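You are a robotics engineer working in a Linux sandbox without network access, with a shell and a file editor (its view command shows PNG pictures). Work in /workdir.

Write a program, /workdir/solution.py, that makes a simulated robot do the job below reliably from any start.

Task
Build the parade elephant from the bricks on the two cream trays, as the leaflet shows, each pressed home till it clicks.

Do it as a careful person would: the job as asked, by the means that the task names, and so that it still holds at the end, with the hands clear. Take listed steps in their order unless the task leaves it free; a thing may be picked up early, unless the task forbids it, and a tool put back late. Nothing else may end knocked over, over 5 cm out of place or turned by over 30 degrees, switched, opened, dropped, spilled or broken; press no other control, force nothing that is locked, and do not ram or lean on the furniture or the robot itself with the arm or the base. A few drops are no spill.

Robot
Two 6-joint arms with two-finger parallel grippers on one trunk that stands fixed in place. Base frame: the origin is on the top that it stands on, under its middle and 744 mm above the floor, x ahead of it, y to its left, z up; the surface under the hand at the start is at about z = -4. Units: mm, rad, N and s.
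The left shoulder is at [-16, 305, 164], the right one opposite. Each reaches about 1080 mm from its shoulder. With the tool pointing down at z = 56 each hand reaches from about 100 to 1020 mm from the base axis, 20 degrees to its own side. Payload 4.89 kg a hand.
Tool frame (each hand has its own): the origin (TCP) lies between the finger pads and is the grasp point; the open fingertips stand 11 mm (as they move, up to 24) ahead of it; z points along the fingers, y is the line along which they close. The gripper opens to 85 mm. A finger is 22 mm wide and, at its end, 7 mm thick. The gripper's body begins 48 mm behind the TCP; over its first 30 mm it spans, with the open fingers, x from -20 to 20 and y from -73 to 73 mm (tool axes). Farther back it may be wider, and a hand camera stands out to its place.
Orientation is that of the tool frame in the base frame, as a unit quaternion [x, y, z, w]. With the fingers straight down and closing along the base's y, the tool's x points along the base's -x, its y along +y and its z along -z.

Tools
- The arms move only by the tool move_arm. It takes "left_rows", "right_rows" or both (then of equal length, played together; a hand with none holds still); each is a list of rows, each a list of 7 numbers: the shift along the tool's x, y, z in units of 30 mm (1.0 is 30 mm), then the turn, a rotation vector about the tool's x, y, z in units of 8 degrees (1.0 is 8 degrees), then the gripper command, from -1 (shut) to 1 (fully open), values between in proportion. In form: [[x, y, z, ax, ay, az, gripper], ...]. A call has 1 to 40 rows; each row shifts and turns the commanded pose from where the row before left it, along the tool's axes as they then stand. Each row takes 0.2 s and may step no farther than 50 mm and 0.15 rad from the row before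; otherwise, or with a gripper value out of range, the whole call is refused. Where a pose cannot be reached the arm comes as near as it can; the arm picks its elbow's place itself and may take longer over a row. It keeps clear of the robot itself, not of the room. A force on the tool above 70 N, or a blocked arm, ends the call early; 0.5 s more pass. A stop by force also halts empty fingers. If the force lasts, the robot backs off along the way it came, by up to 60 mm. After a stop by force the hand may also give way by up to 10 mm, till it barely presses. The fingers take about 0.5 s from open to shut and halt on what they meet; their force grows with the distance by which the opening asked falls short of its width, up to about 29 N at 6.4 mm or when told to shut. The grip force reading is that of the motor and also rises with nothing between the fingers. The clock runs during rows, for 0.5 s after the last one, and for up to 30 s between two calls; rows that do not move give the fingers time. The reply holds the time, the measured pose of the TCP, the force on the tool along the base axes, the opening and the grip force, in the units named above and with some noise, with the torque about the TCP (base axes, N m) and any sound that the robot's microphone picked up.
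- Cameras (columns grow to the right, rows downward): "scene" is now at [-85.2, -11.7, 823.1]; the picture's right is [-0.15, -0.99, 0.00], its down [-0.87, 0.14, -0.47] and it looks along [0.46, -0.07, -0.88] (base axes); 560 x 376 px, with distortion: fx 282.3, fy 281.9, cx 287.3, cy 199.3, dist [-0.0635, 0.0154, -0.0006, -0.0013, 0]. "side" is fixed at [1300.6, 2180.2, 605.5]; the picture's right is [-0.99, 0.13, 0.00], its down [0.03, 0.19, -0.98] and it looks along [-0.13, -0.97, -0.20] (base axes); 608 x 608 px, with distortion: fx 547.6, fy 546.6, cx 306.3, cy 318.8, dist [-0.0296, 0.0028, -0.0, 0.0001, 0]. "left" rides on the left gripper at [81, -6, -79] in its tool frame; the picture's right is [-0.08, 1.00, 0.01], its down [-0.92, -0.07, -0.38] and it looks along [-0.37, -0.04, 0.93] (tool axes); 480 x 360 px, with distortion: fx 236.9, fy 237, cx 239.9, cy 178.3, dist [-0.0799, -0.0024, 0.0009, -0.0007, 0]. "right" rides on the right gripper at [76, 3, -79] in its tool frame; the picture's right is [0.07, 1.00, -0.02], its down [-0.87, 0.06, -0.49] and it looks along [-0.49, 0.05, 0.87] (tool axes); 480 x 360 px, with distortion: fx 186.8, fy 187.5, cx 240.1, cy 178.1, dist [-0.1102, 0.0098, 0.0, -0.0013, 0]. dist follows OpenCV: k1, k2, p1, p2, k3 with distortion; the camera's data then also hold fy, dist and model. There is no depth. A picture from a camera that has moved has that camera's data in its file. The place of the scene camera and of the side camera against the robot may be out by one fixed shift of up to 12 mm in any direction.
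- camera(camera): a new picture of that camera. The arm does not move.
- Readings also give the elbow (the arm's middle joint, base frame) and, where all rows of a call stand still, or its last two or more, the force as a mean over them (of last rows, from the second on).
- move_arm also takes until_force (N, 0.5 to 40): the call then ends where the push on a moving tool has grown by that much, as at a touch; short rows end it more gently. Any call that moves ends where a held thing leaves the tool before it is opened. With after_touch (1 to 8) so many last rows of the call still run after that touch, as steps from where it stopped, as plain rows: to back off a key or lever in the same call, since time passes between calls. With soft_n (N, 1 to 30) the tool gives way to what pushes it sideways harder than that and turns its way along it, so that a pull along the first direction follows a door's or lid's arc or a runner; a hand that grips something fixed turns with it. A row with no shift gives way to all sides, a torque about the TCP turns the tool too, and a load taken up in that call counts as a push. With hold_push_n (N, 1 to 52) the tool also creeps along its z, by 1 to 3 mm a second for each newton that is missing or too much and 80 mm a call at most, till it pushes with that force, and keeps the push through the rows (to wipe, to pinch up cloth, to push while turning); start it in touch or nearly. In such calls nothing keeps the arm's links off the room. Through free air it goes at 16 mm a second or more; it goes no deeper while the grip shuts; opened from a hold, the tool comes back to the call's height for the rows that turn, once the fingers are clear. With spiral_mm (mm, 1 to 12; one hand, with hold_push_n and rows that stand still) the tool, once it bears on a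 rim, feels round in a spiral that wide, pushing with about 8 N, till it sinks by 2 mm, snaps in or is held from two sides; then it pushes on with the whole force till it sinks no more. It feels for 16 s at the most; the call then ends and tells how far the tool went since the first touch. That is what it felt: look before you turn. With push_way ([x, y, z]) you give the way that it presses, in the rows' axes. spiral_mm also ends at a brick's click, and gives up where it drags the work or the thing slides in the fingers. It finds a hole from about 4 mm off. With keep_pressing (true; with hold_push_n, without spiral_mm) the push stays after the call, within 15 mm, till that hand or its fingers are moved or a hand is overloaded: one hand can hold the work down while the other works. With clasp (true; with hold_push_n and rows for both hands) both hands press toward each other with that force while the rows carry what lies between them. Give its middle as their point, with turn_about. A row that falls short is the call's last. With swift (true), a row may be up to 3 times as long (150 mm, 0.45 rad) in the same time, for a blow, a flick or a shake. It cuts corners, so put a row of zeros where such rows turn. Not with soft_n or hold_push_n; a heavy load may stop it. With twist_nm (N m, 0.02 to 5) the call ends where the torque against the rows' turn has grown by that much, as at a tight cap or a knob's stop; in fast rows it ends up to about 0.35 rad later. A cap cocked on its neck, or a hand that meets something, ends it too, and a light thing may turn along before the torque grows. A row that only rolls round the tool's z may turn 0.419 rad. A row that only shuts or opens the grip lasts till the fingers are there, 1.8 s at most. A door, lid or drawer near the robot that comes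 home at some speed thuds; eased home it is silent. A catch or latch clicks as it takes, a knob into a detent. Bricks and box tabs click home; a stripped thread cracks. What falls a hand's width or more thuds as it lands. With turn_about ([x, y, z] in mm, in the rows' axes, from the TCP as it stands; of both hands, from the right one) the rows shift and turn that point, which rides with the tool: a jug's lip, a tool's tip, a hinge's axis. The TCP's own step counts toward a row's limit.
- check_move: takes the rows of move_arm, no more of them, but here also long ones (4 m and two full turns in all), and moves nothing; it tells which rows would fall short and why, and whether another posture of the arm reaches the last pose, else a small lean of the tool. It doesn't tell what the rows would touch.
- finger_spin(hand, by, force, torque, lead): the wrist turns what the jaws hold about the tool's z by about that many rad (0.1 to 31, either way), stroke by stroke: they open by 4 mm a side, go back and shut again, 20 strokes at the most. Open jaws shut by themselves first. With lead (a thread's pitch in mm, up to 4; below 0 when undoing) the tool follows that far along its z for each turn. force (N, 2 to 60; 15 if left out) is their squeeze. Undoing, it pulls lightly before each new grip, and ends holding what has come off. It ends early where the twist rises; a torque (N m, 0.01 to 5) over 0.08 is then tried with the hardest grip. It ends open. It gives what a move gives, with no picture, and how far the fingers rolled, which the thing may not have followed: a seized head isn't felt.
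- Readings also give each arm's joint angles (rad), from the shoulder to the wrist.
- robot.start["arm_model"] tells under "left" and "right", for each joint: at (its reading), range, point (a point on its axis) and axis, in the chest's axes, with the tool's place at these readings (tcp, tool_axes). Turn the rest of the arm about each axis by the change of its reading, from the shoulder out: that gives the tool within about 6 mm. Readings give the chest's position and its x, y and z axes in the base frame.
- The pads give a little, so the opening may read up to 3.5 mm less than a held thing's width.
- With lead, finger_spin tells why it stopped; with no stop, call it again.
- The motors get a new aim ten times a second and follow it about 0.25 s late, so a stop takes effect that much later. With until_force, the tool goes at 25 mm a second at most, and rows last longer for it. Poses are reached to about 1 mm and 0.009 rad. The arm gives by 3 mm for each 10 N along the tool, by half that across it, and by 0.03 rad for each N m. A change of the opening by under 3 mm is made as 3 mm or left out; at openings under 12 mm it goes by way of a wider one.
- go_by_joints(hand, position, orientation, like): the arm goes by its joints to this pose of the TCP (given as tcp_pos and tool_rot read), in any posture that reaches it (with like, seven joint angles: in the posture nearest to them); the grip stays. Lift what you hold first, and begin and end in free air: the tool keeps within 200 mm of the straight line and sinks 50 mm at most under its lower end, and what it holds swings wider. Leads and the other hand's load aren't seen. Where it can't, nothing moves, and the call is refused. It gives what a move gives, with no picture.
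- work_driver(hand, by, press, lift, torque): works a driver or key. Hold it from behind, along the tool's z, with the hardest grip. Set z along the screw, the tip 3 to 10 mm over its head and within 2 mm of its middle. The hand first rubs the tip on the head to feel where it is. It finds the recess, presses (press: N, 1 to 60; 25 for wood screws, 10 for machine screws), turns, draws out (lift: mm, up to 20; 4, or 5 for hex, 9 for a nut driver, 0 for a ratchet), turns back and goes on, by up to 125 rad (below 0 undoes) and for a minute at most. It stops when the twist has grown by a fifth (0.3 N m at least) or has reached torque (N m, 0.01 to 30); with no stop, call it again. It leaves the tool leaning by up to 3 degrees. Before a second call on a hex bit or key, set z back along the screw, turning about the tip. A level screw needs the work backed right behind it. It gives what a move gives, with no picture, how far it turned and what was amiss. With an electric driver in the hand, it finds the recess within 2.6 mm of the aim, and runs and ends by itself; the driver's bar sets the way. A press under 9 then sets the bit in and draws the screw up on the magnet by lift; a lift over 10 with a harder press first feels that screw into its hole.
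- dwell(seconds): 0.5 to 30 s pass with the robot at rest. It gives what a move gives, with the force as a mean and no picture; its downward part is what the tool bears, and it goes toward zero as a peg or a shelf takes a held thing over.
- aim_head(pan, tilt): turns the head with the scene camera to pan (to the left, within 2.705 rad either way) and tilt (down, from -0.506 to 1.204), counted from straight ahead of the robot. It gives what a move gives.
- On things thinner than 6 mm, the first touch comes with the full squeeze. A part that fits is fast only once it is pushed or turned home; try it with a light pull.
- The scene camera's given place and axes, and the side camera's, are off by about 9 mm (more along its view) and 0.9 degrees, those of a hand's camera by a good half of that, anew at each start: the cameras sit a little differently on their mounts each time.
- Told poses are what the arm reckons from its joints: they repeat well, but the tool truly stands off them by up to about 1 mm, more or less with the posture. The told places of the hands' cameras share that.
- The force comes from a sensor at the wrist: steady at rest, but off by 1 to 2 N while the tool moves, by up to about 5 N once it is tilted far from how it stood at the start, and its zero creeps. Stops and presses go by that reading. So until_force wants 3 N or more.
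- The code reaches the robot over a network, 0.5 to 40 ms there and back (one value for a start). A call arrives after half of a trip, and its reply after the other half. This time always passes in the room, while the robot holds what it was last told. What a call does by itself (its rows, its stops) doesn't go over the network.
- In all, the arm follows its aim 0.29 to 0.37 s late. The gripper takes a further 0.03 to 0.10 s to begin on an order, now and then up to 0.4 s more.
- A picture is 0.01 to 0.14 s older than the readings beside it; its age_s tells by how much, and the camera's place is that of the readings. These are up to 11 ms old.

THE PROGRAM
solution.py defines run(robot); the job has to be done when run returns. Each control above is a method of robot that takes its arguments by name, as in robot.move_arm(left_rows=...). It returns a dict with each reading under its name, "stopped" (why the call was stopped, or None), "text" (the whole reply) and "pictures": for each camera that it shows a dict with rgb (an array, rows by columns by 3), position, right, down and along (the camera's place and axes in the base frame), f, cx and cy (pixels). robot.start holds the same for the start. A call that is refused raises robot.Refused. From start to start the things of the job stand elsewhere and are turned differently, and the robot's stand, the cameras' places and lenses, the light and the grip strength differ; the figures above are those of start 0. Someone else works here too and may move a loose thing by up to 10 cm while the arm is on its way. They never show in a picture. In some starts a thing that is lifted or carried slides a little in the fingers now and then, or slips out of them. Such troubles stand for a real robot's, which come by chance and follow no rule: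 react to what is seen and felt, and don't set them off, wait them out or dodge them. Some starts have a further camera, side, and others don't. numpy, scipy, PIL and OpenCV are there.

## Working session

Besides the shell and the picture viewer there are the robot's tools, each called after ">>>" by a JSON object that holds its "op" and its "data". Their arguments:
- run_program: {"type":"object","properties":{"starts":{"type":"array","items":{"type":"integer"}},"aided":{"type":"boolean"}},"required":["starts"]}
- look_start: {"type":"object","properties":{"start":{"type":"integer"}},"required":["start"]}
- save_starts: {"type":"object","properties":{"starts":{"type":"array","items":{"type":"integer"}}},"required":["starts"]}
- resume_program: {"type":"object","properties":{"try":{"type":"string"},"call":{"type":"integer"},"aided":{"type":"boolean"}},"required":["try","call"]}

Start 0 reads:
time: 0.0
left_tcp_pos: [474.5, -13.6, 289.6]
left_tool_rot: [-0.001, 1.0, 0.0, -0.001]
left_contact_force: [0.0, 0.0, 0.0]
left_moment: [0.0, 0.0, 0.0]
left_grip_width: 85.2
left_grip_force: 0.1
left_joint angles: [0.583, 0.227, 0.0, 1.461, 1.688, 1.571, 0.585]
left_elbow: [136.1, 361.0, 577.8]
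right_tcp_pos: [438.1, -545.8, 236.3]
right_tool_rot: [0.001, 1.0, 0.0, 0.002]
right_contact_force: [0.0, 0.0, 0.0]
right_moment: [0.0, 0.0, 0.0]
right_grip_width: 85.2
right_grip_force: 0.0
right_joint angles: [-0.667, -0.251, 0.0, 2.072, 1.824, 1.569, -0.665]
right_elbow: [-18.0, -349.1, 576.1]
chest position: [0.0, 0.0, 164.0]
chest axes: [[1.0, 0.0004, 0.0], [-0.0004, 1.0, 0.0], [0.0, 0.0, 1.0]]
head pan, tilt: [-0.154, 1.086]
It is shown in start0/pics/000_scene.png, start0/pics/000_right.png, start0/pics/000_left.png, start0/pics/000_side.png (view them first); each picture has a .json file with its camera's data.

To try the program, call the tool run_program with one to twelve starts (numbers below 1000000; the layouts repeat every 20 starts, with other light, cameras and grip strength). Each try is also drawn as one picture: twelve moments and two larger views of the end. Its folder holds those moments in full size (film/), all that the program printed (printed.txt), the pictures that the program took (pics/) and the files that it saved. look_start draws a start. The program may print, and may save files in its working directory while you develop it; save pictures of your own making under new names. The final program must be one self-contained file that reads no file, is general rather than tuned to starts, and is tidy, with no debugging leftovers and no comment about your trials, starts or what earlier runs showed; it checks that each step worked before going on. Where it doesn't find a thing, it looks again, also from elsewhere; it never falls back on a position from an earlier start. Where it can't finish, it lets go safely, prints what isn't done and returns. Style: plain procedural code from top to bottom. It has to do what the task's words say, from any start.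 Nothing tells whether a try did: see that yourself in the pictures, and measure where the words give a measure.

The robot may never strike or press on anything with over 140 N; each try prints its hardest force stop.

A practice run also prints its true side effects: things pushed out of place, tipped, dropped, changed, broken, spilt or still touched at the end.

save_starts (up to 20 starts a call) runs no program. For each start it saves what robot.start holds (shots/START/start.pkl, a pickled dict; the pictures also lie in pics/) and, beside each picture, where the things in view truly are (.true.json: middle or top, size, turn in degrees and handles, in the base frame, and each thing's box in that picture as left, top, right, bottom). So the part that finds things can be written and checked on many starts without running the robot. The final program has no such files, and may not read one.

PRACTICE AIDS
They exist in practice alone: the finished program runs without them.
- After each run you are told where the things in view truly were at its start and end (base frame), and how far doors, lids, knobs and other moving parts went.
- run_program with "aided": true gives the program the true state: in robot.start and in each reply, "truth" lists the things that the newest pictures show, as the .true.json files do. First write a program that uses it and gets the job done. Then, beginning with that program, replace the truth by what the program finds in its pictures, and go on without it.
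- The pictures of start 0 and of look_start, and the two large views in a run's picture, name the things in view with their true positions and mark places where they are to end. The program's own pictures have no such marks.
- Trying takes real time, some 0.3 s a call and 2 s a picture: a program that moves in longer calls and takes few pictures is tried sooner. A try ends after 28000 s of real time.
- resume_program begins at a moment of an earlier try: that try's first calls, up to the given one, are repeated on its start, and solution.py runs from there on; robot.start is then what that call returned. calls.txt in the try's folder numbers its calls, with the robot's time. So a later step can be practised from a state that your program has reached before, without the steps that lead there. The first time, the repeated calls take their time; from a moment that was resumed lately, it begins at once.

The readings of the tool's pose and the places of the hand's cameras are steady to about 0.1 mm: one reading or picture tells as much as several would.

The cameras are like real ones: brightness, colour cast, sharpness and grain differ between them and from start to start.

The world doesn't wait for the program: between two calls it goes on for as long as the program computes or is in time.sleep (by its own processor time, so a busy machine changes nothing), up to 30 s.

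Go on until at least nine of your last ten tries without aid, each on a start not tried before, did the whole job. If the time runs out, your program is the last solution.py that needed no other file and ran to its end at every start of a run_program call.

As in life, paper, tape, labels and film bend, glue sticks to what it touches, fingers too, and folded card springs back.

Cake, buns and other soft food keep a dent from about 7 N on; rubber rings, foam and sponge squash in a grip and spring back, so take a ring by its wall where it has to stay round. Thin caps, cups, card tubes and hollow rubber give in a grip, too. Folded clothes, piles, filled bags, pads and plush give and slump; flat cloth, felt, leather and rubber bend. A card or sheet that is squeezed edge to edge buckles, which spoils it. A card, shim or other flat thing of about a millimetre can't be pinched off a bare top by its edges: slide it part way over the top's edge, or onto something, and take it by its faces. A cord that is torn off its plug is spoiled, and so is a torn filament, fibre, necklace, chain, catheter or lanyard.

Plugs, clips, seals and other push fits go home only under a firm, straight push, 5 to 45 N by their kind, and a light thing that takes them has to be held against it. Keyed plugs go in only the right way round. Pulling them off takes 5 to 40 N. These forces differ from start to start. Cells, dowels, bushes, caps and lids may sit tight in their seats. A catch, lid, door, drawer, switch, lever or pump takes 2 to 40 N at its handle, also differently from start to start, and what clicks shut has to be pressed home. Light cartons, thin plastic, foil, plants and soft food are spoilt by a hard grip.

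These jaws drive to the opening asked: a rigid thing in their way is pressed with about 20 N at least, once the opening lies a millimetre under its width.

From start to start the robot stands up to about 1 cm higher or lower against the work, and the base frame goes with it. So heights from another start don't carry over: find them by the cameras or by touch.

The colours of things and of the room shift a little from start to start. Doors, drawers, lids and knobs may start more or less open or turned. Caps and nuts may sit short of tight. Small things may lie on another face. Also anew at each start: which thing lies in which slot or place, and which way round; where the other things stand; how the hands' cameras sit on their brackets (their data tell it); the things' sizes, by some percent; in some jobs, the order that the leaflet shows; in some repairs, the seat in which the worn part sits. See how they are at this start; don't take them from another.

```bash
cd /workdir && ls -laR . | head -50 && cat start0/pics/*.json; nproc; free -g; python3 -c "import cv2, scipy, numpy; print(cv2.__version__, scipy.__version__, numpy.__version__)"; python3 --version
```

```text
.:
total 16
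drwxr-xr-x  4 agent agent 4096 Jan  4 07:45 .
drwxr-xr-x 22 root  root  4096 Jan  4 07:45 ..
drwxr-xr-x  2 agent agent 4096 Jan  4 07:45 pics
drwxr-xr-x  3 agent agent 4096 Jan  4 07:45 start0

./pics:
total 8
drwxr-xr-x 2 agent agent 4096 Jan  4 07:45 .
drwxr-xr-x 4 agent agent 4096 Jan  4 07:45 ..

./start0:
total 12
drwxr-xr-x 3 agent agent 4096 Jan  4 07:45 .
drwxr-xr-x 4 agent agent 4096 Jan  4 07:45 ..
drwxr-xr-x 2 agent agent 4096 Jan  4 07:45 pics

./start0/pics:
total 1428
drwxr-xr-x 2 agent agent   4096 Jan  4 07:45 .
drwxr-xr-x 3 agent agent   4096 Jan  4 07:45 ..
-rw-r--r-- 1 agent agent    276 Jan  1  1970 000_left.json
-rw-r--r-- 1 agent agent 268744 Jan  1  1970 000_left.png
-rw-r--r-- 1 agent agent    270 Jan  1  1970 000_right.json
-rw-r--r-- 1 agent agent 297101 Jan  1  1970 000_right.png
-rw-r--r-- 1 agent agent    276 Jan  1  1970 000_scene.json
-rw-r--r-- 1 agent agent 304679 Jan  1  1970 000_scene.png
-rw-r--r-- 1 agent agent    273 Jan  1  1970 000_side.json
-rw-r--r-- 1 agent agent 560108 Jan  1  1970 000_side.png
{"position": [392.7, -19.9, 368.8], "right": [0.0757, 0.997, -0.0118], "down": [0.9246, -0.0658, 0.3751], "along": [0.3733, -0.0393, -0.9269], "f": 236.9, "cx": 239.9, "cy": 178.3, "fy": 237.0, "dist": [-0.0799, -0.0024, 0.0009, -0.0007, 0], "model": "radial", "age_s": 0.053}{"position": [361.1, -541.2, 315.0], "right": [-0.0729, 0.9973, 0.016], "down": [0.8681, 0.0556, 0.4932], "along": [0.4909, 0.0498, -0.8697], "f": 186.8, "cx": 240.1, "cy": 178.1, "fy": 187.5, "dist": [-0.1102, 0.0098, 0.0, -0.0013, 0], "model": "radial", "age_s": 0.05}{"position": [-85.2, -11.7, 823.1], "right": [-0.1533, -0.9882, 0.0], "down": [-0.8739, 0.1356, -0.4668], "along": [0.4613, -0.0716, -0.8843], "f": 282.3, "cx": 287.3, "cy": 199.3, "fy": 281.9, "dist":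 [-0.0635, 0.0154, -0.0006, -0.0013, 0], "model": "radial", "age_s": 0.038}{"position": [1300.6, 2180.2, 605.5], "right": [-0.9916, 0.1291, 0.0], "down": [0.0253, 0.1945, -0.9806], "along": [-0.1266, -0.9724, -0.1961], "f": 547.6, "cx": 306.3, "cy": 318.8, "fy": 546.6, "dist": [-0.0296, 0.0028, -0.0, 0.0001, 0], "model": "radial", "age_s": 0.084}2
               total        used        free      shared  buff/cache   available
Mem:               3           0           3           0           0           3
Swap:              0           0           0
4.12.0 1.16.1 2.3.5
Python 3.13.15
```

View /workdir/start0/pics/000_scene.png

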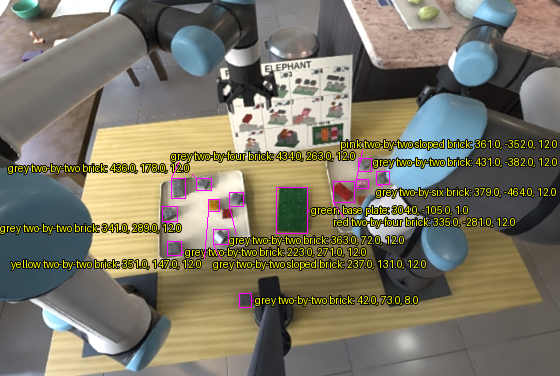

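View /workdir/start0/pics/000_right.png

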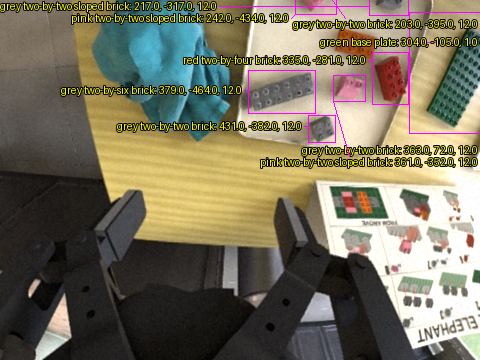

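View /workdir/start0/pics/000_left.png

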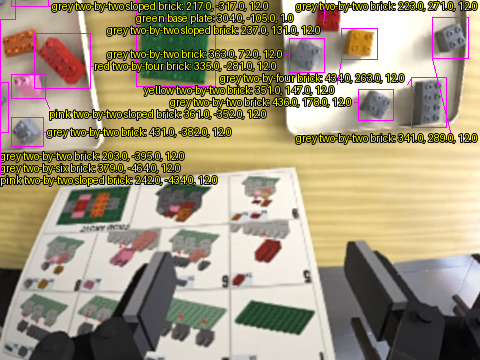

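View /workdir/start0/pics/000_side.png

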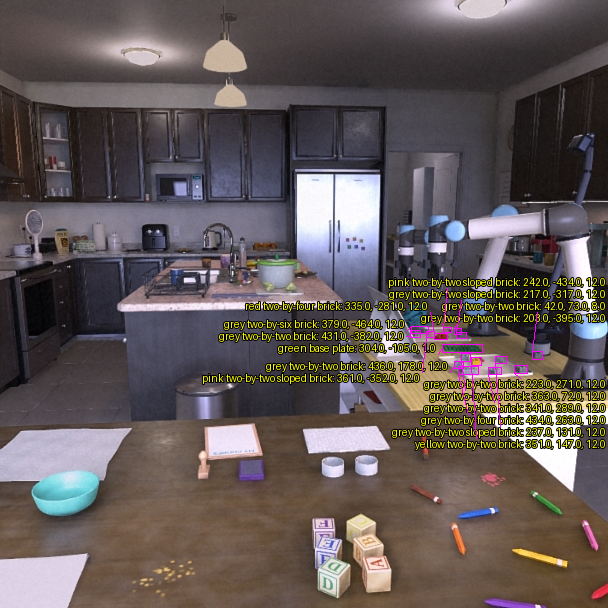

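>>> {"op": "save_starts", "data": {"starts": [0,1,2,3,4,5,6,7,8,9,10,11,12,13,14,15,16,17,18,19]}}

```text
shots/0: start.pkl, pics/000_scene.true.json, pics/000_right.true.json, pics/000_left.true.json, pics/000_side.true.json
shots/1: start.pkl, pics/000_scene.true.json, pics/000_right.true.json, pics/000_left.true.json, pics/000_side.true.json
shots/2: start.pkl, pics/000_scene.true.json, pics/000_right.true.json, pics/000_left.true.json, pics/000_side.true.json
shots/3: start.pkl, pics/000_scene.true.json, pics/000_right.true.json, pics/000_left.true.json, pics/000_side.true.json
shots/4: start.pkl, pics/000_scene.true.json, pics/000_right.true.json, pics/000_left.true.json, pics/000_side.true.json
shots/5: start.pkl, pics/000_scene.true.json, pics/000_right.true.json, pics/000_left.true.json, pics/000_side.true.json
shots/6: start.pkl, pics/000_scene.true.json, pics/000_right.true.json, pics/000_left.true.json, pics/000_side.true.json
shots/7: start.pkl, pics/000_scene.true.json, pics/000_right.true.json, pics/000_left.true.json, pics/000_side.true.json
shots/8: start.pkl, pics/000_scene.true.json, pics/000_right.true.json, pics/000_left.true.json, pics/000_side.true.json
shots/9: start.pkl, pics/000_scene.true.json, pics/000_right.true.json, pics/000_left.true.json, pics/000_side.true.json
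shots/10: start.pkl, pics/000_scene.true.json, pics/000_right.true.json, pics/000_left.true.json, pics/000_side.true.json
shots/11: start.pkl, pics/000_scene.true.json, pics/000_right.true.json, pics/000_left.true.json, pics/000_side.true.json
shots/12: start.pkl, pics/000_scene.true.json, pics/000_right.true.json, pics/000_left.true.json, pics/000_side.true.json
shots/13: start.pkl, pics/000_scene.true.json, pics/000_right.true.json, pics/000_left.true.json, pics/000_side.true.json
shots/14: start.pkl, pics/000_scene.true.json, pics/000_right.true.json, pics/000_left.true.json, pics/000_side.true.json
shots/15: start.pkl, pics/000_scene.true.json, pics/000_right.true.json, pics/000_left.true.json, pics/000_side.true.json
shots/16: start.pkl, pics/000_scene.true.json, pics/000_right.true.json, pics/000_left.true.json, pics/000_side.true.json
shots/17: start.pkl, pics/000_scene.true.json, pics/000_right.true.json, pics/000_left.true.json, pics/000_side.true.json
shots/18: start.pkl, pics/000_scene.true.json, pics/000_right.true.json, pics/000_left.true.json, pics/000_side.true.json
shots/19: start.pkl, pics/000_scene.true.json, pics/000_right.true.json, pics/000_left.true.json, pics/000_side.true.json
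```

```bash
cd /workdir && ls shots/0 shots/0/pics; cat shots/0/pics/000_scene.true.json; echo; python3 -c "
import pickle
s=pickle.load(open('shots/0/start.pkl','rb'))
for k,v in s.items():
    if k=='pictures':
        for c,p in v.items(): print(c,{a:(b if a!='rgb' else b.shape) for a,b in p.items()})
    else: print(k,v)
"
```

```text
shots/0:
pics
start.pkl

shots/0/pics:
000_left.json
000_left.png
000_left.true.json
000_right.json
000_right.png
000_right.true.json
000_scene.json
000_scene.png
000_scene.true.json
000_side.json
000_side.png
000_side.true.json
{"time_s": 0.0, "things": [{"name": "green base plate", "centre": [304.0, -105.0, 1.0], "size": [160.0, 96.0, 11.0], "yaw": -11.0, "tilt": 0, "foot_top_z": [-4.0, 7.0], "box": [276, 187, 307, 233]}, {"name": "grey two-by-two brick", "centre": [223.0, 271.0, 12.0], "size": [32.0, 32.0, 23.0], "yaw": 7.0, "tilt": 0, "foot_top_z": [0.0, 24.0], "box": [167, 241, 181, 255]}, {"name": "grey two-by-two brick", "centre": [436.0, 178.0, 12.0], "size": [32.0, 32.0, 23.0], "yaw": 153.0, "tilt": 0, "foot_top_z": [0.0, 24.0], "box": [196, 178, 211, 190]}, {"name": "grey two-by-two brick", "centre": [203.0, -395.0, 12.0], "size": [32.0, 32.0, 23.0], "yaw": -5.0, "tilt": 0, "foot_top_z": [0.0, 24.0]}, {"name": "grey two-by-two brick", "centre": [363.0, 72.0, 12.0], "size": [32.0, 32.0, 23.0], "yaw": -31.0, "tilt": 0, "foot_top_z": [0.0, 24.0], "box": [229, 192, 243, 206]}, {"name": "grey two-by-two brick", "centre": [431.0, -382.0, 12.0], "size": [32.0, 32.0, 23.0], "yaw": 32.0, "tilt": 0, "foot_top_z": [0.0, 24.0], "box": [358, 158, 371, 171]}, {"name": "grey two-by-two brick", "centre": [341.0, 289.0, 12.0], "size": [32.0, 32.0, 23.0], "yaw": -154.0, "tilt": 0, "foot_top_z": [0.0, 24.0], "box": [162, 206, 177, 221]}, {"name":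 "grey two-by-six brick", "centre": [379.0, -464.0, 12.0], "size": [96.0, 32.0, 23.0], "yaw": 112.0, "tilt": 0, "foot_top_z": [0.0, 24.0], "box": [376, 171, 389, 184]}, {"name": "grey two-by-two brick", "centre": [42.0, 73.0, 8.0], "size": [32.0, 32.0, 23.0], "yaw": -4.0, "tilt": 0, "foot_top_z": [-4.0, 20.0], "box": [239, 293, 251, 307]}, {"name": "red two-by-four brick", "centre": [335.0, -281.0, 12.0], "size": [64.0, 32.0, 23.0], "yaw": 37.0, "tilt": 0, "foot_top_z": [0.0, 24.0], "box": [333, 181, 354, 202]}, {"name": "grey two-by-two sloped brick", "centre": [217.0, -317.0, 12.0], "size": [32.0, 32.0, 23.0], "yaw": -179.0, "tilt": 0, "foot_top_z": [0.0, 24.0]}, {"name": "grey two-by-four brick", "centre": [434.0, 263.0, 12.0], "size": [64.0, 32.0, 23.0], "yaw": -174.0, "tilt": 0, "foot_top_z": [0.0, 24.0], "box": [171, 178, 185, 198]}, {"name": "pink two-by-two sloped brick", "centre": [242.0, -434.0, 12.0], "size": [32.0, 32.0, 23.0], "yaw": -135.0, "tilt": 0, "foot_top_z": [0.0, 24.0]}, {"name": "pink two-by-two sloped brick", "centre": [361.0, -352.0, 12.0], "size": [32.0, 32.0, 23.0], "yaw": -4.0, "tilt": 0, "foot_top_z": [0.0, 24.0], "box": [356, 179, 368, 188]}, {"name": "grey two-by-two sloped brick", "centre": [237.0, 131.0, 12.0], "size": [32.0, 32.0, 23.0], "yaw": 128.0, "tilt": 0, "foot_top_z": [0.0, 24.0], "box": [213, 229, 228, 244]}, {"name": "yellow two-by-two brick", "centre": [351.0, 147.0, 12.0], "size": [32.0, 32.0, 23.0], "yaw": -8.0, "tilt": 0, "foot_top_z": [0.0, 24.0], "box": [208, 199, 219, 211]}]}
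stopped None
text time: 0.0
left_tcp_pos: [474.5, -13.6, 289.6]
left_tool_rot: [-0.001, 1.0, 0.0, -0.001]
left_contact_force: [0.0, 0.0, 0.0]
left_moment: [0.0, 0.0, 0.0]
left_grip_width: 85.2
left_grip_force: 0.1
left_joint angles: [0.583, 0.227, 0.0, 1.461, 1.688, 1.571, 0.585]
left_elbow: [136.1, 361.0, 577.8]
right_tcp_pos: [438.1, -545.8, 236.3]
right_tool_rot: [0.001, 1.0, 0.0, 0.002]
right_contact_force: [0.0, 0.0, 0.0]
right_moment: [0.0, 0.0, 0.0]
right_grip_width: 85.2
right_grip_force: 0.0
right_joint angles: [-0.667, -0.251, 0.0, 2.072, 1.824, 1.569, -0.665]
right_elbow: [-18.0, -349.1, 576.1]
chest position: [0.0, 0.0, 164.0]
chest axes: [[1.0, 0.0004, 0.0], [-0.0004, 1.0, 0.0], [0.0, 0.0, 1.0]]
head pan, tilt: [-0.154, 1.086]
time 0.0
left_tcp_pos [474.5, -13.6, 289.6]
left_tool_rot [-0.001, 1.0, 0.0, -0.001]
left_contact_force [0.0, 0.0, 0.0]
left_moment [0.0, 0.0, 0.0]
left_grip_width 85.2
left_grip_force 0.1
left_joint angles [0.583, 0.227, 0.0, 1.461, 1.688, 1.571, 0.585]
left_elbow [136.1, 361.0, 577.8]
right_tcp_pos [438.1, -545.8, 236.3]
right_tool_rot [0.001, 1.0, 0.0, 0.002]
right_contact_force [0.0, 0.0, 0.0]
right_moment [0.0, 0.0, 0.0]
right_grip_width 85.2
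right_grip_force 0.0
right_joint angles [-0.667, -0.251, 0.0, 2.072, 1.824, 1.569, -0.665]
right_elbow [-18.0, -349.1, 576.1]
chest position [0.0, 0.0, 164.0]
chest axes [[1.0, 0.0004, 0.0], [-0.0004, 1.0, 0.0], [0.0, 0.0, 1.0]]
head pan, tilt [-0.154, 1.086]
scene {'position': array([-85.2, -11.7, 823.1]), 'right': array([-0.1533, -0.9882,  0.    ]), 'down': array([-0.8739,  0.1356, -0.4668]), 'along': array([ 0.4613, -0.0716, -0.8843]), 'f': 282.3, 'cx': 287.3, 'cy': 199.3, 'fy': 281.9, 'dist': array([-0.0635,  0.0154, -0.0006, -0.0013,  0.    ]), 'model': 'radial', 'age_s': 0.038, 'rgb': (376, 560, 3)}
right {'position': array([ 361.1, -541.2,  315. ]), 'right': array([-0.0729,  0.9973,  0.016 ]), 'down': array([0.8681, 0.0556, 0.4932]), 'along': array([ 0.4909,  0.0498, -0.8697]), 'f': 186.8, 'cx': 240.1, 'cy': 178.1, 'fy': 187.5, 'dist': array([-0.1102,  0.0098,  0.    , -0.0013,  0.    ]), 'model': 'radial', 'age_s': 0.05, 'rgb': (360, 480, 3)}
left {'position': array([392.7, -19.9, 368.8]), 'right': array([ 0.0757,  0.997 , -0.0118]), 'down': array([ 0.9246, -0.0658,  0.3751]), 'along': array([ 0.3733, -0.0393, -0.9269]), 'f': 236.9, 'cx': 239.9, 'cy': 178.3, 'fy': 237.0, 'dist': array([-0.0799, -0.0024,  0.0009, -0.0007,  0.    ]), 'model': 'radial', 'age_s': 0.053, 'rgb': (360, 480, 3)}
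side {'position': array([1300.6, 2180.2,  605.5]), 'right': array([-0.9916,  0.1291,  0.    ]), 'down': array([ 0.0253,  0.1945, -0.9806]), 'along': array([-0.1266, -0.9724, -0.1961]), 'f': 547.6, 'cx': 306.3, 'cy': 318.8, 'fy': 546.6, 'dist': array([-0.0296,  0.0028, -0.    ,  0.0001,  0.    ]), 'model': 'radial', 'age_s': 0.084, 'rgb': (608, 608, 3)}
arm_model {'left': {'at': [0.58294, 0.22759, 0.0, 1.46154, 1.68791, 1.57045, 0.58434], 'range': [[-2.96706, 2.96706], [-1.65806, 1.95477], [0.0, 0.0], [0.03491, 2.86234], [-1.15192, 4.76475], [-2.96706, 2.96706], [-3.05433, 3.05433]], 'point': [[60.0, 420.0, 0.0], [-16.0, 304.8, 0.0], [-16.0, 304.8, 0.0], [136.2, 361.4, 414.1], [461.2, 147.1, 367.8], [391.3, 41.1, 367.8], [474.7, -13.9, 267.7]], 'axis': [[0.0, 0.0, -1.0], [0.5504, 0.8349, 0.0], [0.0, 0.0, 0.0], [0.5504, 0.8349, 0.0], [-0.5504, -0.8349, 0.0], [0.8349, -0.5504, -0.0012], [0.0012, -0.0004, 1.0]], 'slides': [False, False, False, False, False, False, False], 'tcp': [474.5, -13.9, 125.6], 'tool_axes': [[-1.0, -0.0015, 0.0012], [-0.0015, 1.0, 0.0004], [-0.0012, 0.0004, -1.0]]}, 'right': {'at': [-0.66654, -0.25063, 0.0, 2.07258, 1.82404, 1.56853, -0.6648], 'range': [[-2.96706, 2.96706], [-1.65806, 1.95477], [0.0, 0.0], [0.03491, 2.86234], [-1.15192, 4.76475], [-2.96706, 2.96706], [-3.05433, 3.05433]], 'point': [[60.0, -420.0, 0.0], [145.3, -311.5, 0.0], [145.3, -311.5, 0.0], [-18.5, -349.3, 411.8], [279.9, -584.1, 314.3], [358.4, -484.3, 314.3], [437.3, -546.1, 214.6]], 'axis': [[0.0, 0.0, 1.0], [0.6183, 0.7859, 0.0], [0.0, 0.0, 0.0], [0.6183, 0.7859, 0.0], [-0.6183, -0.7859, 0.0], [-0.7859, 0.6183, -0.0021], [0.003, 0.0004, -1.0]], 'slides': [False, False, False, False, False, False, False], 'tcp': [437.8, -546.0, 72.5], 'tool_axes': [[-1.0, 0.0018, -0.003], [0.0018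, 1.0, 0.0004], [0.003, 0.0004, -1.0]]}}
```

```bash
cd /workdir && python3 -c "
import pickle,cv2,numpy as np
ims=[]
for i in range(20):
    s=pickle.load(open(f'shots/{i}/start.pkl','rb'))
    print(i,s['left_tcp_pos'],s['right_tcp_pos'],[(c,p['rgb'].shape,round(p['f'])) for c,p in s['pictures'].items()])
    im=cv2.resize(s['pictures']['scene']['rgb'][:,:,::-1],(560,376))
    im=im.copy(); cv2.putText(im,str(i),(5,20),0,0.7,(0,255,255),2)
    ims.append(im)
for k in range(2):
    cv2.imwrite(f'/tmp/m{k}.png',np.vstack([np.hstack(ims[k*9+r*3:k*9+r*3+3]) for r in range(3)]))
"
```

```text
0 [474.5, -13.6, 289.6] [438.1, -545.8, 236.3] [('scene', (376, 560, 3), 282), ('right', (360, 480, 3), 187), ('left', (360, 480, 3), 237), ('side', (608, 608, 3), 548)]
1 [572.2, 401.5, 230.1] [551.9, -99.4, 263.1] [('scene', (376, 560, 3), 264), ('right', (360, 480, 3), 142), ('left', (360, 480, 3), 157), ('side', (608, 608, 3), 776)]
2 [624.8, 470.4, 272.5] [534.2, -170.2, 328.8] [('scene', (376, 560, 3), 465), ('right', (360, 480, 3), 142), ('left', (360, 480, 3), 237), ('side', (608, 608, 3), 401)]
3 [616.4, 239.5, 274.9] [626.0, -273.0, 337.0] [('scene', (376, 560, 3), 470), ('right', (360, 480, 3), 154), ('left', (360, 480, 3), 162), ('side', (608, 608, 3), 566)]
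4 [506.2, 240.4, 250.9] [632.4, -373.9, 258.5] [('scene', (376, 560, 3), 281), ('right', (360, 480, 3), 148), ('left', (360, 480, 3), 154), ('side', (608, 608, 3), 476)]
5 [611.3, 295.2, 324.1] [651.4, -264.2, 231.8] [('scene', (376, 560, 3), 275), ('right', (360, 480, 3), 186), ('left', (360, 480, 3), 171), ('side', (608, 608, 3), 784)]
6 [655.2, 187.2, 260.3] [497.3, -361.3, 268.4] [('scene', (376, 560, 3), 292), ('right', (360, 480, 3), 147), ('left', (360, 480, 3), 169), ('side', (608, 608, 3), 776)]
7 [558.2, 59.2, 345.2] [564.6, -500.1, 276.8] [('scene', (376, 560, 3), 278), ('right', (360, 480, 3), 167), ('left', (360, 480, 3), 148), ('side', (608, 608, 3), 808)]
8 [547.3, 122.9, 307.6] [499.7, -255.2, 246.8] [('scene', (376, 560, 3), 461), ('right', (360, 480, 3), 151), ('left', (360, 480, 3), 155), ('side', (608, 608, 3), 731)]
9 [659.8, 360.4, 309.2] [552.7, -98.2, 237.7] [('scene', (376, 560, 3), 316), ('right', (360, 480, 3), 161), ('left', (360, 480, 3), 135), ('side', (608, 608, 3), 800)]
10 [542.6, 142.9, 308.0] [601.4, -363.0, 313.9] [('scene', (376, 560, 3), 263), ('right', (360, 480, 3), 161), ('left', (360, 480, 3), 162), ('side', (608, 608, 3), 440)]
11 [704.7, 366.6, 238.7] [620.2, -198.6, 235.8] [('scene', (376, 560, 3), 280), ('right', (360, 480, 3), 169), ('left', (360, 480, 3), 149), ('side', (608, 608, 3), 711)]
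12 [648.7, 400.2, 261.3] [545.4, -130.7, 302.6] [('scene', (376, 560, 3), 309), ('right', (360, 480, 3), 173), ('left', (360, 480, 3), 165), ('side', (608, 608, 3), 737)]
13 [544.8, 133.8, 310.7] [617.1, -357.4, 232.5] [('scene', (376, 560, 3), 249), ('right', (360, 480, 3), 156), ('left', (360, 480, 3), 187), ('side', (608, 608, 3), 565)]
14 [568.2, 440.5, 304.7] [548.0, -121.5, 323.6] [('scene', (376, 560, 3), 268), ('right', (360, 480, 3), 167), ('left', (360, 480, 3), 164), ('side', (608, 608, 3), 552)]
15 [550.3, 109.7, 299.7] [500.1, -254.3, 342.3] [('scene', (376, 560, 3), 330), ('right', (360, 480, 3), 168), ('left', (360, 480, 3), 157), ('side', (608, 608, 3), 591)]
16 [600.8, 450.3, 229.5] [568.9, -173.3, 280.0] [('scene', (376, 560, 3), 281), ('right', (360, 480, 3), 141), ('left', (360, 480, 3), 147), ('side', (608, 608, 3), 540)]
17 [593.8, 535.2, 274.1] [560.7, -18.1, 312.7] [('scene', (376, 560, 3), 252), ('right', (360, 480, 3), 149), ('left', (360, 480, 3), 152), ('side', (608, 608, 3), 433)]
18 [577.3, 429.2, 322.2] [546.2, -127.7, 327.3] [('scene', (376, 560, 3), 405), ('right', (360, 480, 3), 156), ('left', (360, 480, 3), 153), ('side', (608, 608, 3), 776)]
19 [543.0, 142.3, 236.3] [525.2, -300.0, 313.6] [('scene', (376, 560, 3), 280), ('right', (360, 480, 3), 152), ('left', (360, 480, 3), 168), ('side', (608, 608, 3), 532)]
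```

View /tmp/m0.png

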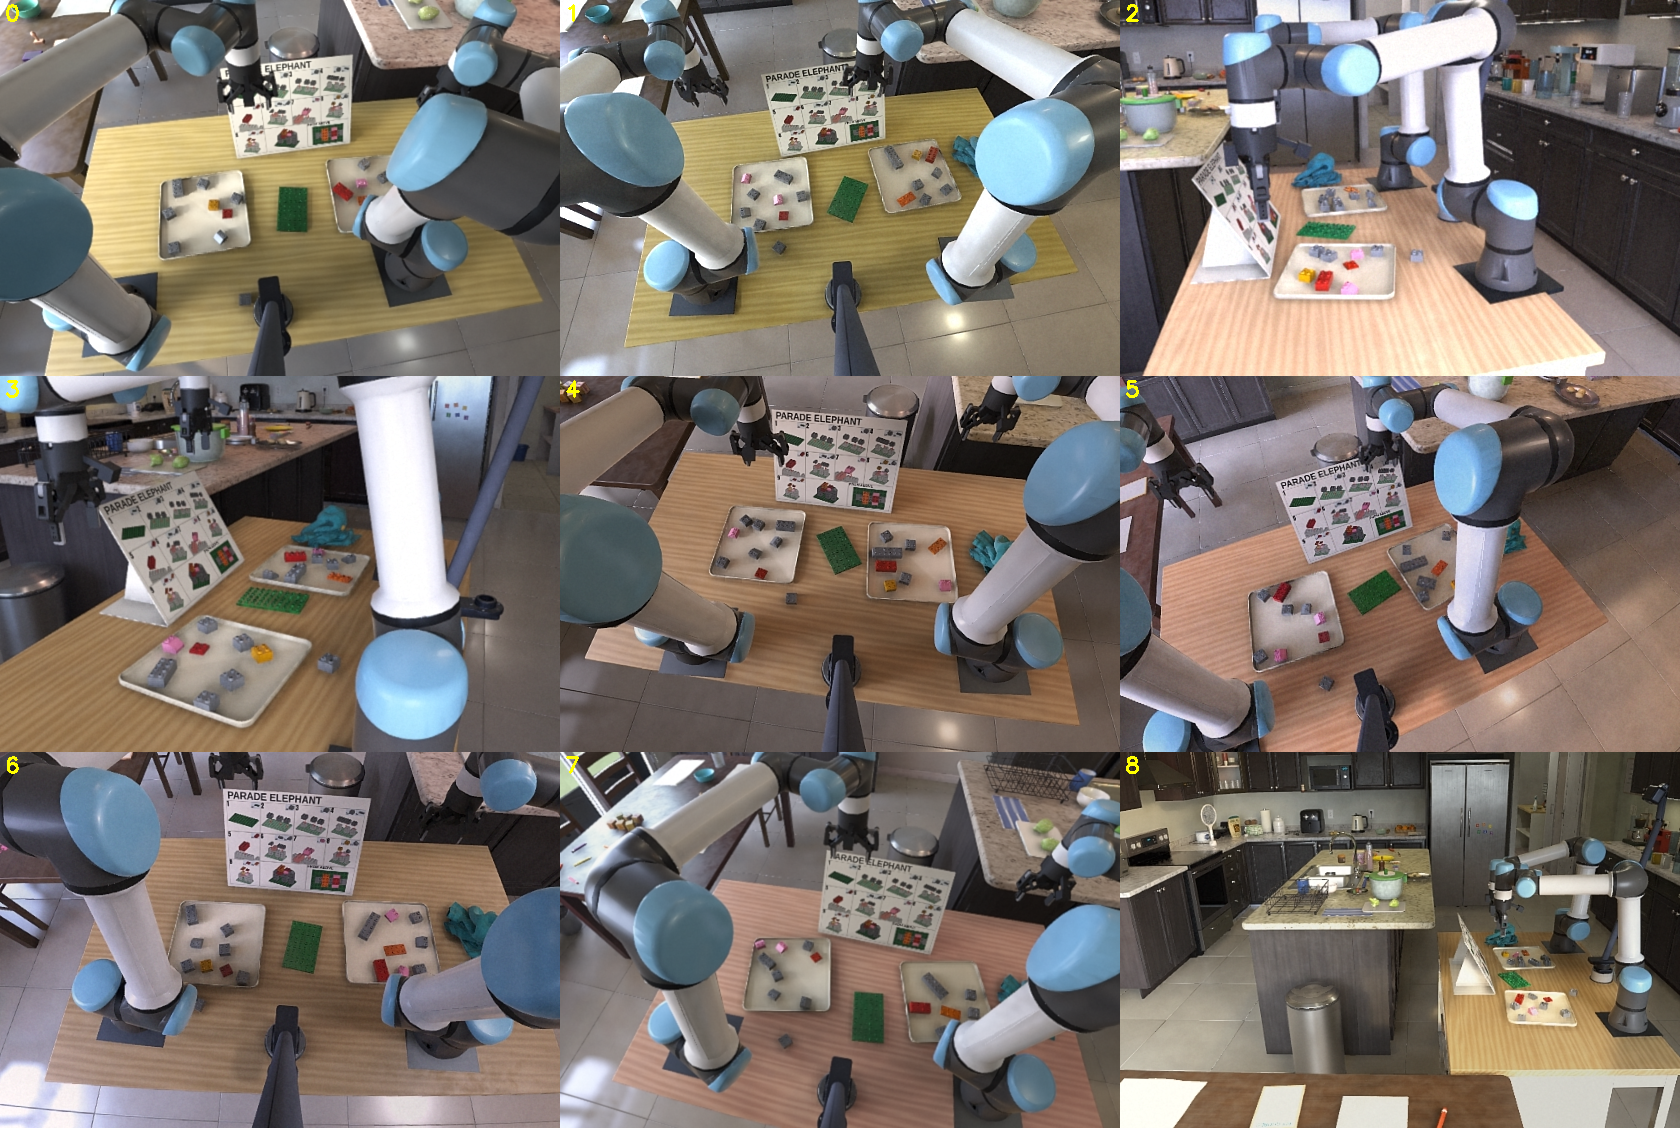

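View /tmp/m1.png

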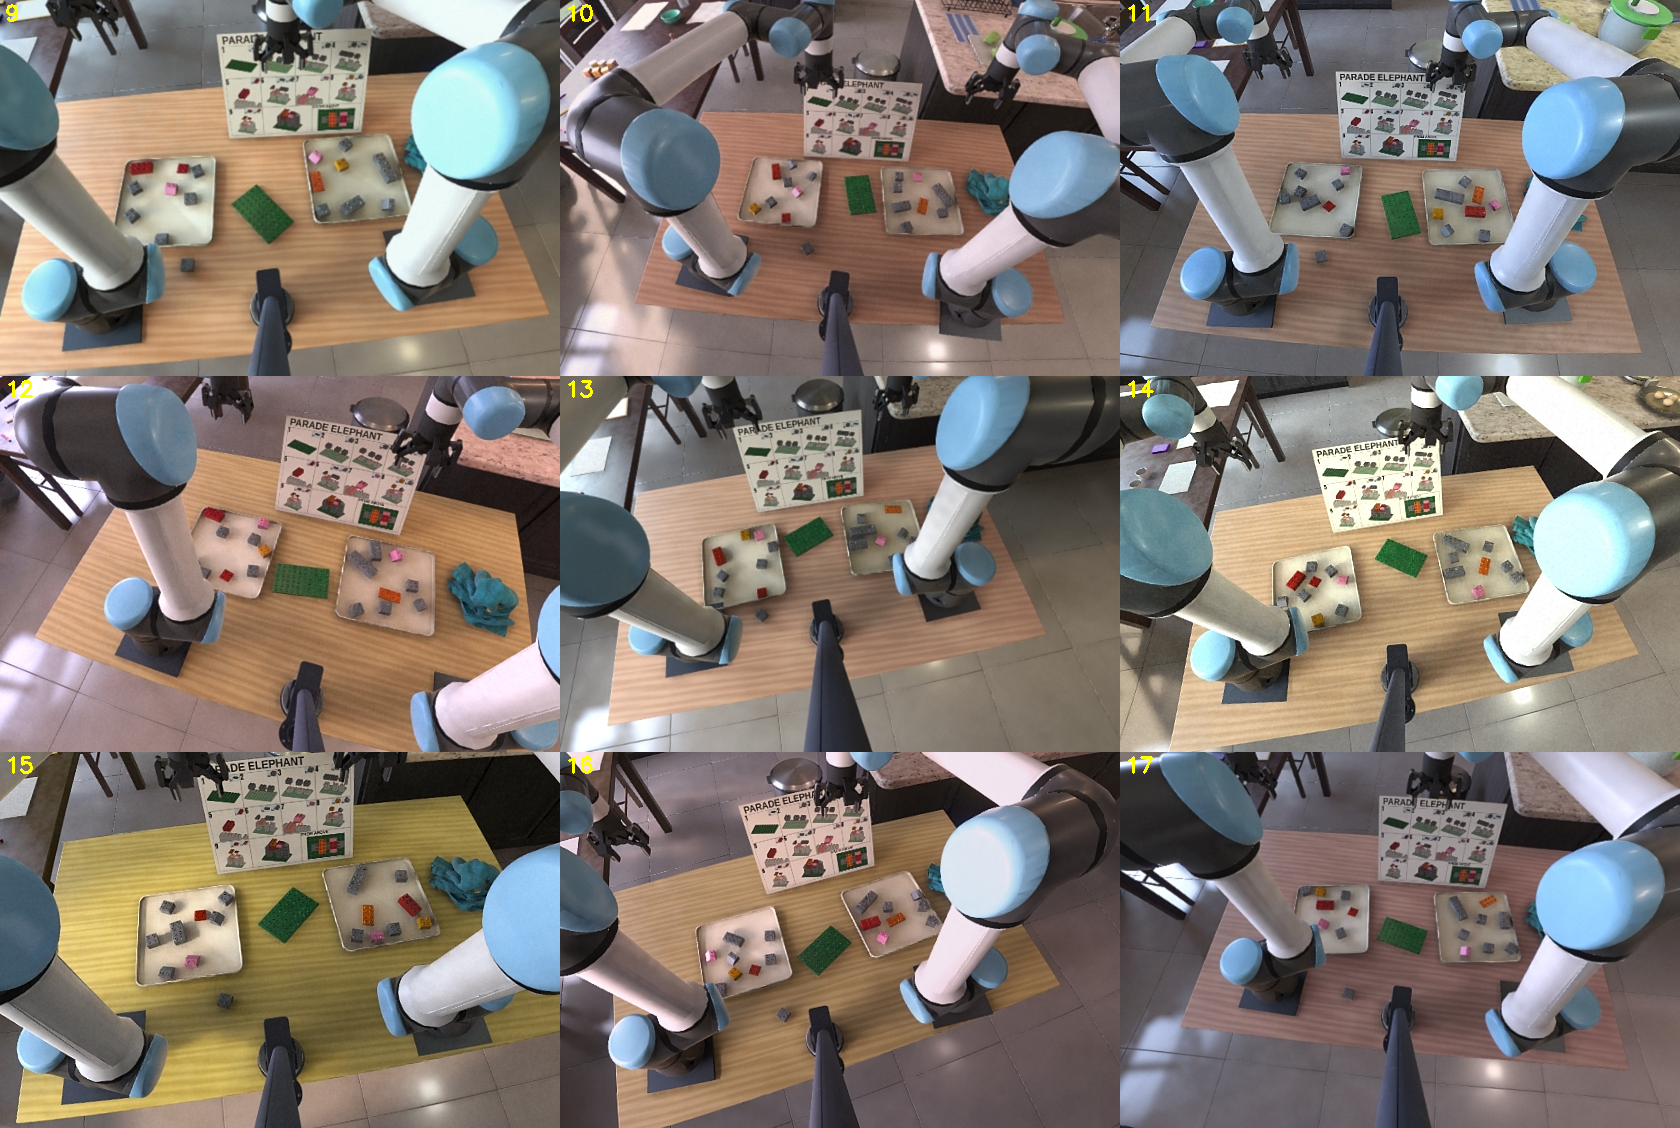

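```bash
cd /workdir && cat > /tmp/tr.py <<'E'
import json,glob,collections
def truth(i):
    d={}
    for f in glob.glob(f'/workdir/shots/{i}/pics/*.true.json'):
        for t in json.load(open(f))['things']:
            d[(t['name'],tuple(t['centre']))]=t
    return list(d.values())
if __name__=='__main__':
  for i in range(20):
    T=truth(i)
    c=collections.Counter(t['name'].replace('two-by-','2x').replace(' brick','').replace('two','2').replace('four','4').replace('six','6').replace(' sloped','s') for t in T)
    print(i,len(T),sorted(c.items()))
    for t in T:
        if 'brick' not in t['name'] or t['tilt'] : print('    ',t['name'],t['centre'],t['size'],t['yaw'],t['tilt'],t['foot_top_z'])
    print('    ',set(tuple(t['size']) for t in T), set(tuple(t['foot_top_z']) for t in T))
E
python3 /tmp/tr.py
```

```text
0 16 [('green base plate', 1), ('grey 2x2', 7), ('grey 2x2s', 2), ('grey 2x4', 1), ('grey 2x6', 1), ('pink 2x2s', 2), ('red 2x4', 1), ('yellow 2x2', 1)]
     green base plate [304.0, -105.0, 1.0] [160.0, 96.0, 11.0] -11.0 0 [-4.0, 7.0]
     {(32.0, 32.0, 23.0), (64.0, 32.0, 23.0), (96.0, 32.0, 23.0), (160.0, 96.0, 11.0)} {(0.0, 24.0), (-4.0, 7.0), (-4.0, 20.0)}
1 16 [('green base plate', 1), ('grey 2x2', 7), ('grey 2x2s', 2), ('grey 2x4', 1), ('grey 2x6', 1), ('pink 2x2s', 2), ('red 2x4', 1), ('yellow 2x2', 1)]
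     green base plate [320.0, -35.0, -1.0] [160.0, 96.0, 11.0] 154.0 0 [-7.0, 4.0]
     {(32.0, 32.0, 23.0), (64.0, 32.0, 23.0), (96.0, 32.0, 23.0), (160.0, 96.0, 11.0)} {(-7.0, 17.0), (-3.0, 21.0), (-7.0, 4.0)}
2 16 [('green base plate', 1), ('grey 2x2', 7), ('grey 2x2s', 2), ('grey 2x4', 1), ('grey 2x6', 1), ('pink 2x2s', 2), ('red 2x4', 1), ('yellow 2x2', 1)]
     green base plate [422.0, -17.0, 2.0] [160.0, 96.0, 11.0] -31.0 0 [-3.0, 7.0]
     {(32.0, 32.0, 23.0), (64.0, 32.0, 23.0), (96.0, 32.0, 23.0), (160.0, 96.0, 11.0)} {(-3.0, 20.0), (1.0, 24.0), (-3.0, 7.0)}
3 16 [('green base plate', 1), ('grey 2x2', 7), ('grey 2x2s', 2), ('grey 2x4', 1), ('grey 2x6', 1), ('pink 2x2s', 2), ('red 2x4', 1), ('yellow 2x2', 1)]
     green base plate [383.0, -132.0, -3.0] [160.0, 96.0, 11.0] 178.0 0 [-8.0, 3.0]
     {(32.0, 32.0, 23.0), (64.0, 32.0, 23.0), (96.0, 32.0, 23.0), (160.0, 96.0, 11.0)} {(-8.0, 3.0), (-8.0, 16.0), (-4.0, 20.0)}
4 16 [('green base plate', 1), ('grey 2x2', 7), ('grey 2x2s', 2), ('grey 2x4', 1), ('grey 2x6', 1), ('pink 2x2s', 2), ('red 2x4', 1), ('yellow 2x2', 1)]
     green base plate [380.0, 28.0, 2.0] [160.0, 96.0, 11.0] 27.0 0 [-4.0, 7.0]
     {(32.0, 32.0, 23.0), (64.0, 32.0, 23.0), (96.0, 32.0, 23.0), (160.0, 96.0, 11.0)} {(0.0, 24.0), (-4.0, 7.0), (-4.0, 20.0)}
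5 16 [('green base plate', 1), ('grey 2x2', 7), ('grey 2x2s', 2), ('grey 2x4', 1), ('grey 2x6', 1), ('pink 2x2s', 2), ('red 2x4', 1), ('yellow 2x2', 1)]
     green base plate [332.0, -112.0, -1.0] [160.0, 96.0, 11.0] 105.0 0 [-7.0, 4.0]
     {(32.0, 32.0, 23.0), (64.0, 32.0, 23.0), (96.0, 32.0, 23.0), (160.0, 96.0, 11.0)} {(-7.0, 17.0), (-3.0, 21.0), (-7.0, 4.0)}
6 16 [('green base plate', 1), ('grey 2x2', 7), ('grey 2x2s', 2), ('grey 2x4', 1), ('grey 2x6', 1), ('pink 2x2s', 2), ('red 2x4', 1), ('yellow 2x2', 1)]
     green base plate [283.0, -33.0, 5.0] [160.0, 96.0, 11.0] 172.0 0 [0.0, 10.0]
     {(32.0, 32.0, 23.0), (64.0, 32.0, 23.0), (96.0, 32.0, 23.0), (160.0, 96.0, 11.0)} {(0.0, 23.0), (4.0, 27.0), (0.0, 10.0)}
7 16 [('green base plate', 1), ('grey 2x2', 7), ('grey 2x2s', 2), ('grey 2x4', 1), ('grey 2x6', 1), ('pink 2x2s', 2), ('red 2x4', 1), ('yellow 2x2', 1)]
     green base plate [230.0, -61.0, 5.0] [160.0, 96.0, 11.0] 5.0 0 [0.0, 11.0]
     {(32.0, 32.0, 23.0), (64.0, 32.0, 23.0), (96.0, 32.0, 23.0), (160.0, 96.0, 11.0)} {(0.0, 23.0), (4.0, 27.0), (0.0, 11.0)}
8 16 [('green base plate', 1), ('grey 2x2', 7), ('grey 2x2s', 2), ('grey 2x4', 1), ('grey 2x6', 1), ('pink 2x2s', 2), ('red 2x4', 1), ('yellow 2x2', 1)]
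     green base plate [438.0, -3.0, 3.0] [160.0, 96.0, 11.0] -73.0 0 [-2.0, 8.0]
     {(32.0, 32.0, 23.0), (64.0, 32.0, 23.0), (96.0, 32.0, 23.0), (160.0, 96.0, 11.0)} {(-2.0, 8.0), (-2.0, 21.0), (2.0, 25.0)}
9 16 [('green base plate', 1), ('grey 2x2', 7), ('grey 2x2s', 2), ('grey 2x4', 1), ('grey 2x6', 1), ('pink 2x2s', 2), ('red 2x4', 1), ('yellow 2x2', 1)]
     green base plate [257.0, -2.0, -1.0] [160.0, 96.0, 11.0] 35.0 0 [-6.0, 5.0]
     {(32.0, 32.0, 23.0), (64.0, 32.0, 23.0), (96.0, 32.0, 23.0), (160.0, 96.0, 11.0)} {(-6.0, 5.0), (-6.0, 17.0), (-2.0, 21.0)}
10 16 [('green base plate', 1), ('grey 2x2', 7), ('grey 2x2s', 2), ('grey 2x4', 1), ('grey 2x6', 1), ('pink 2x2s', 2), ('red 2x4', 1), ('yellow 2x2', 1)]
     green base plate [391.0, -33.0, -3.0] [160.0, 96.0, 11.0] -164.0 0 [-8.0, 2.0]
     {(32.0, 32.0, 23.0), (64.0, 32.0, 23.0), (96.0, 32.0, 23.0), (160.0, 96.0, 11.0)} {(-8.0, 2.0), (-8.0, 15.0), (-4.0, 19.0)}
11 16 [('green base plate', 1), ('grey 2x2', 7), ('grey 2x2s', 2), ('grey 2x4', 1), ('grey 2x6', 1), ('pink 2x2s', 2), ('red 2x4', 1), ('yellow 2x2', 1)]
     green base plate [303.0, -45.0, -3.0] [160.0, 96.0, 11.0] -168.0 0 [-9.0, 2.0]
     {(32.0, 32.0, 23.0), (64.0, 32.0, 23.0), (96.0, 32.0, 23.0), (160.0, 96.0, 11.0)} {(-9.0, 15.0), (-5.0, 19.0), (-9.0, 2.0)}
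12 16 [('green base plate', 1), ('grey 2x2', 7), ('grey 2x2s', 2), ('grey 2x4', 1), ('grey 2x6', 1), ('pink 2x2s', 2), ('red 2x4', 1), ('yellow 2x2', 1)]
     green base plate [320.0, 84.0, 1.0] [160.0, 96.0, 11.0] -81.0 0 [-4.0, 6.0]
     {(32.0, 32.0, 23.0), (64.0, 32.0, 23.0), (96.0, 32.0, 23.0), (160.0, 96.0, 11.0)} {(0.0, 23.0), (-4.0, 6.0)}
13 16 [('green base plate', 1), ('grey 2x2', 7), ('grey 2x2s', 2), ('grey 2x4', 1), ('grey 2x6', 1), ('pink 2x2s', 2), ('red 2x4', 1), ('yellow 2x2', 1)]
     green base plate [344.0, -1.0, -1.0] [160.0, 96.0, 11.0] -69.0 0 [-6.0, 4.0]
     {(32.0, 32.0, 23.0), (64.0, 32.0, 23.0), (96.0, 32.0, 23.0), (160.0, 96.0, 11.0)} {(-6.0, 4.0), (-6.0, 17.0), (-2.0, 21.0)}
14 16 [('green base plate', 1), ('grey 2x2', 7), ('grey 2x2s', 2), ('grey 2x4', 1), ('grey 2x6', 1), ('pink 2x2s', 2), ('red 2x4', 1), ('yellow 2x2', 1)]
     green base plate [390.0, -33.0, 4.0] [160.0, 96.0, 11.0] -122.0 0 [-1.0, 9.0]
     {(32.0, 32.0, 23.0), (64.0, 32.0, 23.0), (96.0, 32.0, 23.0), (160.0, 96.0, 11.0)} {(3.0, 26.0), (-1.0, 9.0)}
15 16 [('green base plate', 1), ('grey 2x2', 7), ('grey 2x2s', 2), ('grey 2x4', 1), ('grey 2x6', 1), ('pink 2x2s', 2), ('red 2x4', 1), ('yellow 2x2', 1)]
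     green base plate [386.0, -71.0, 4.0] [160.0, 96.0, 11.0] -46.0 0 [-1.0, 9.0]
     {(32.0, 32.0, 23.0), (64.0, 32.0, 23.0), (96.0, 32.0, 23.0), (160.0, 96.0, 11.0)} {(3.0, 26.0), (-1.0, 9.0), (-1.0, 22.0)}
16 16 [('green base plate', 1), ('grey 2x2', 7), ('grey 2x2s', 2), ('grey 2x4', 1), ('grey 2x6', 1), ('pink 2x2s', 2), ('red 2x4', 1), ('yellow 2x2', 1)]
     green base plate [280.0, -58.0, -4.0] [160.0, 96.0, 11.0] -55.0 0 [-9.0, 1.0]
     {(32.0, 32.0, 23.0), (64.0, 32.0, 23.0), (96.0, 32.0, 23.0), (160.0, 96.0, 11.0)} {(-9.0, 14.0), (-5.0, 18.0), (-9.0, 1.0)}
17 16 [('green base plate', 1), ('grey 2x2', 7), ('grey 2x2s', 2), ('grey 2x4', 1), ('grey 2x6', 1), ('pink 2x2s', 2), ('red 2x4', 1), ('yellow 2x2', 1)]
     green base plate [281.0, 21.0, -1.0] [160.0, 96.0, 11.0] -104.0 0 [-6.0, 4.0]
     {(32.0, 32.0, 23.0), (64.0, 32.0, 23.0), (96.0, 32.0, 23.0), (160.0, 96.0, 11.0)} {(-6.0, 4.0), (-6.0, 17.0), (-2.0, 21.0)}
18 16 [('green base plate', 1), ('grey 2x2', 7), ('grey 2x2s', 2), ('grey 2x4', 1), ('grey 2x6', 1), ('pink 2x2s', 2), ('red 2x4', 1), ('yellow 2x2', 1)]
     green base plate [270.0, -9.0, 3.0] [160.0, 96.0, 11.0] 139.0 0 [-3.0, 8.0]
     {(32.0, 32.0, 23.0), (64.0, 32.0, 23.0), (96.0, 32.0, 23.0), (160.0, 96.0, 11.0)} {(-3.0, 8.0), (-3.0, 21.0), (1.0, 25.0)}
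19 16 [('green base plate', 1), ('grey 2x2', 7), ('grey 2x2s', 2), ('grey 2x4', 1), ('grey 2x6', 1), ('pink 2x2s', 2), ('red 2x4', 1), ('yellow 2x2', 1)]
     green base plate [285.0, -109.0, 4.0] [160.0, 96.0, 11.0] 78.0 0 [-1.0, 9.0]
     {(32.0, 32.0, 23.0), (64.0, 32.0, 23.0), (96.0, 32.0, 23.0), (160.0, 96.0, 11.0)} {(3.0, 26.0), (-1.0, 9.0), (-1.0, 22.0)}
```

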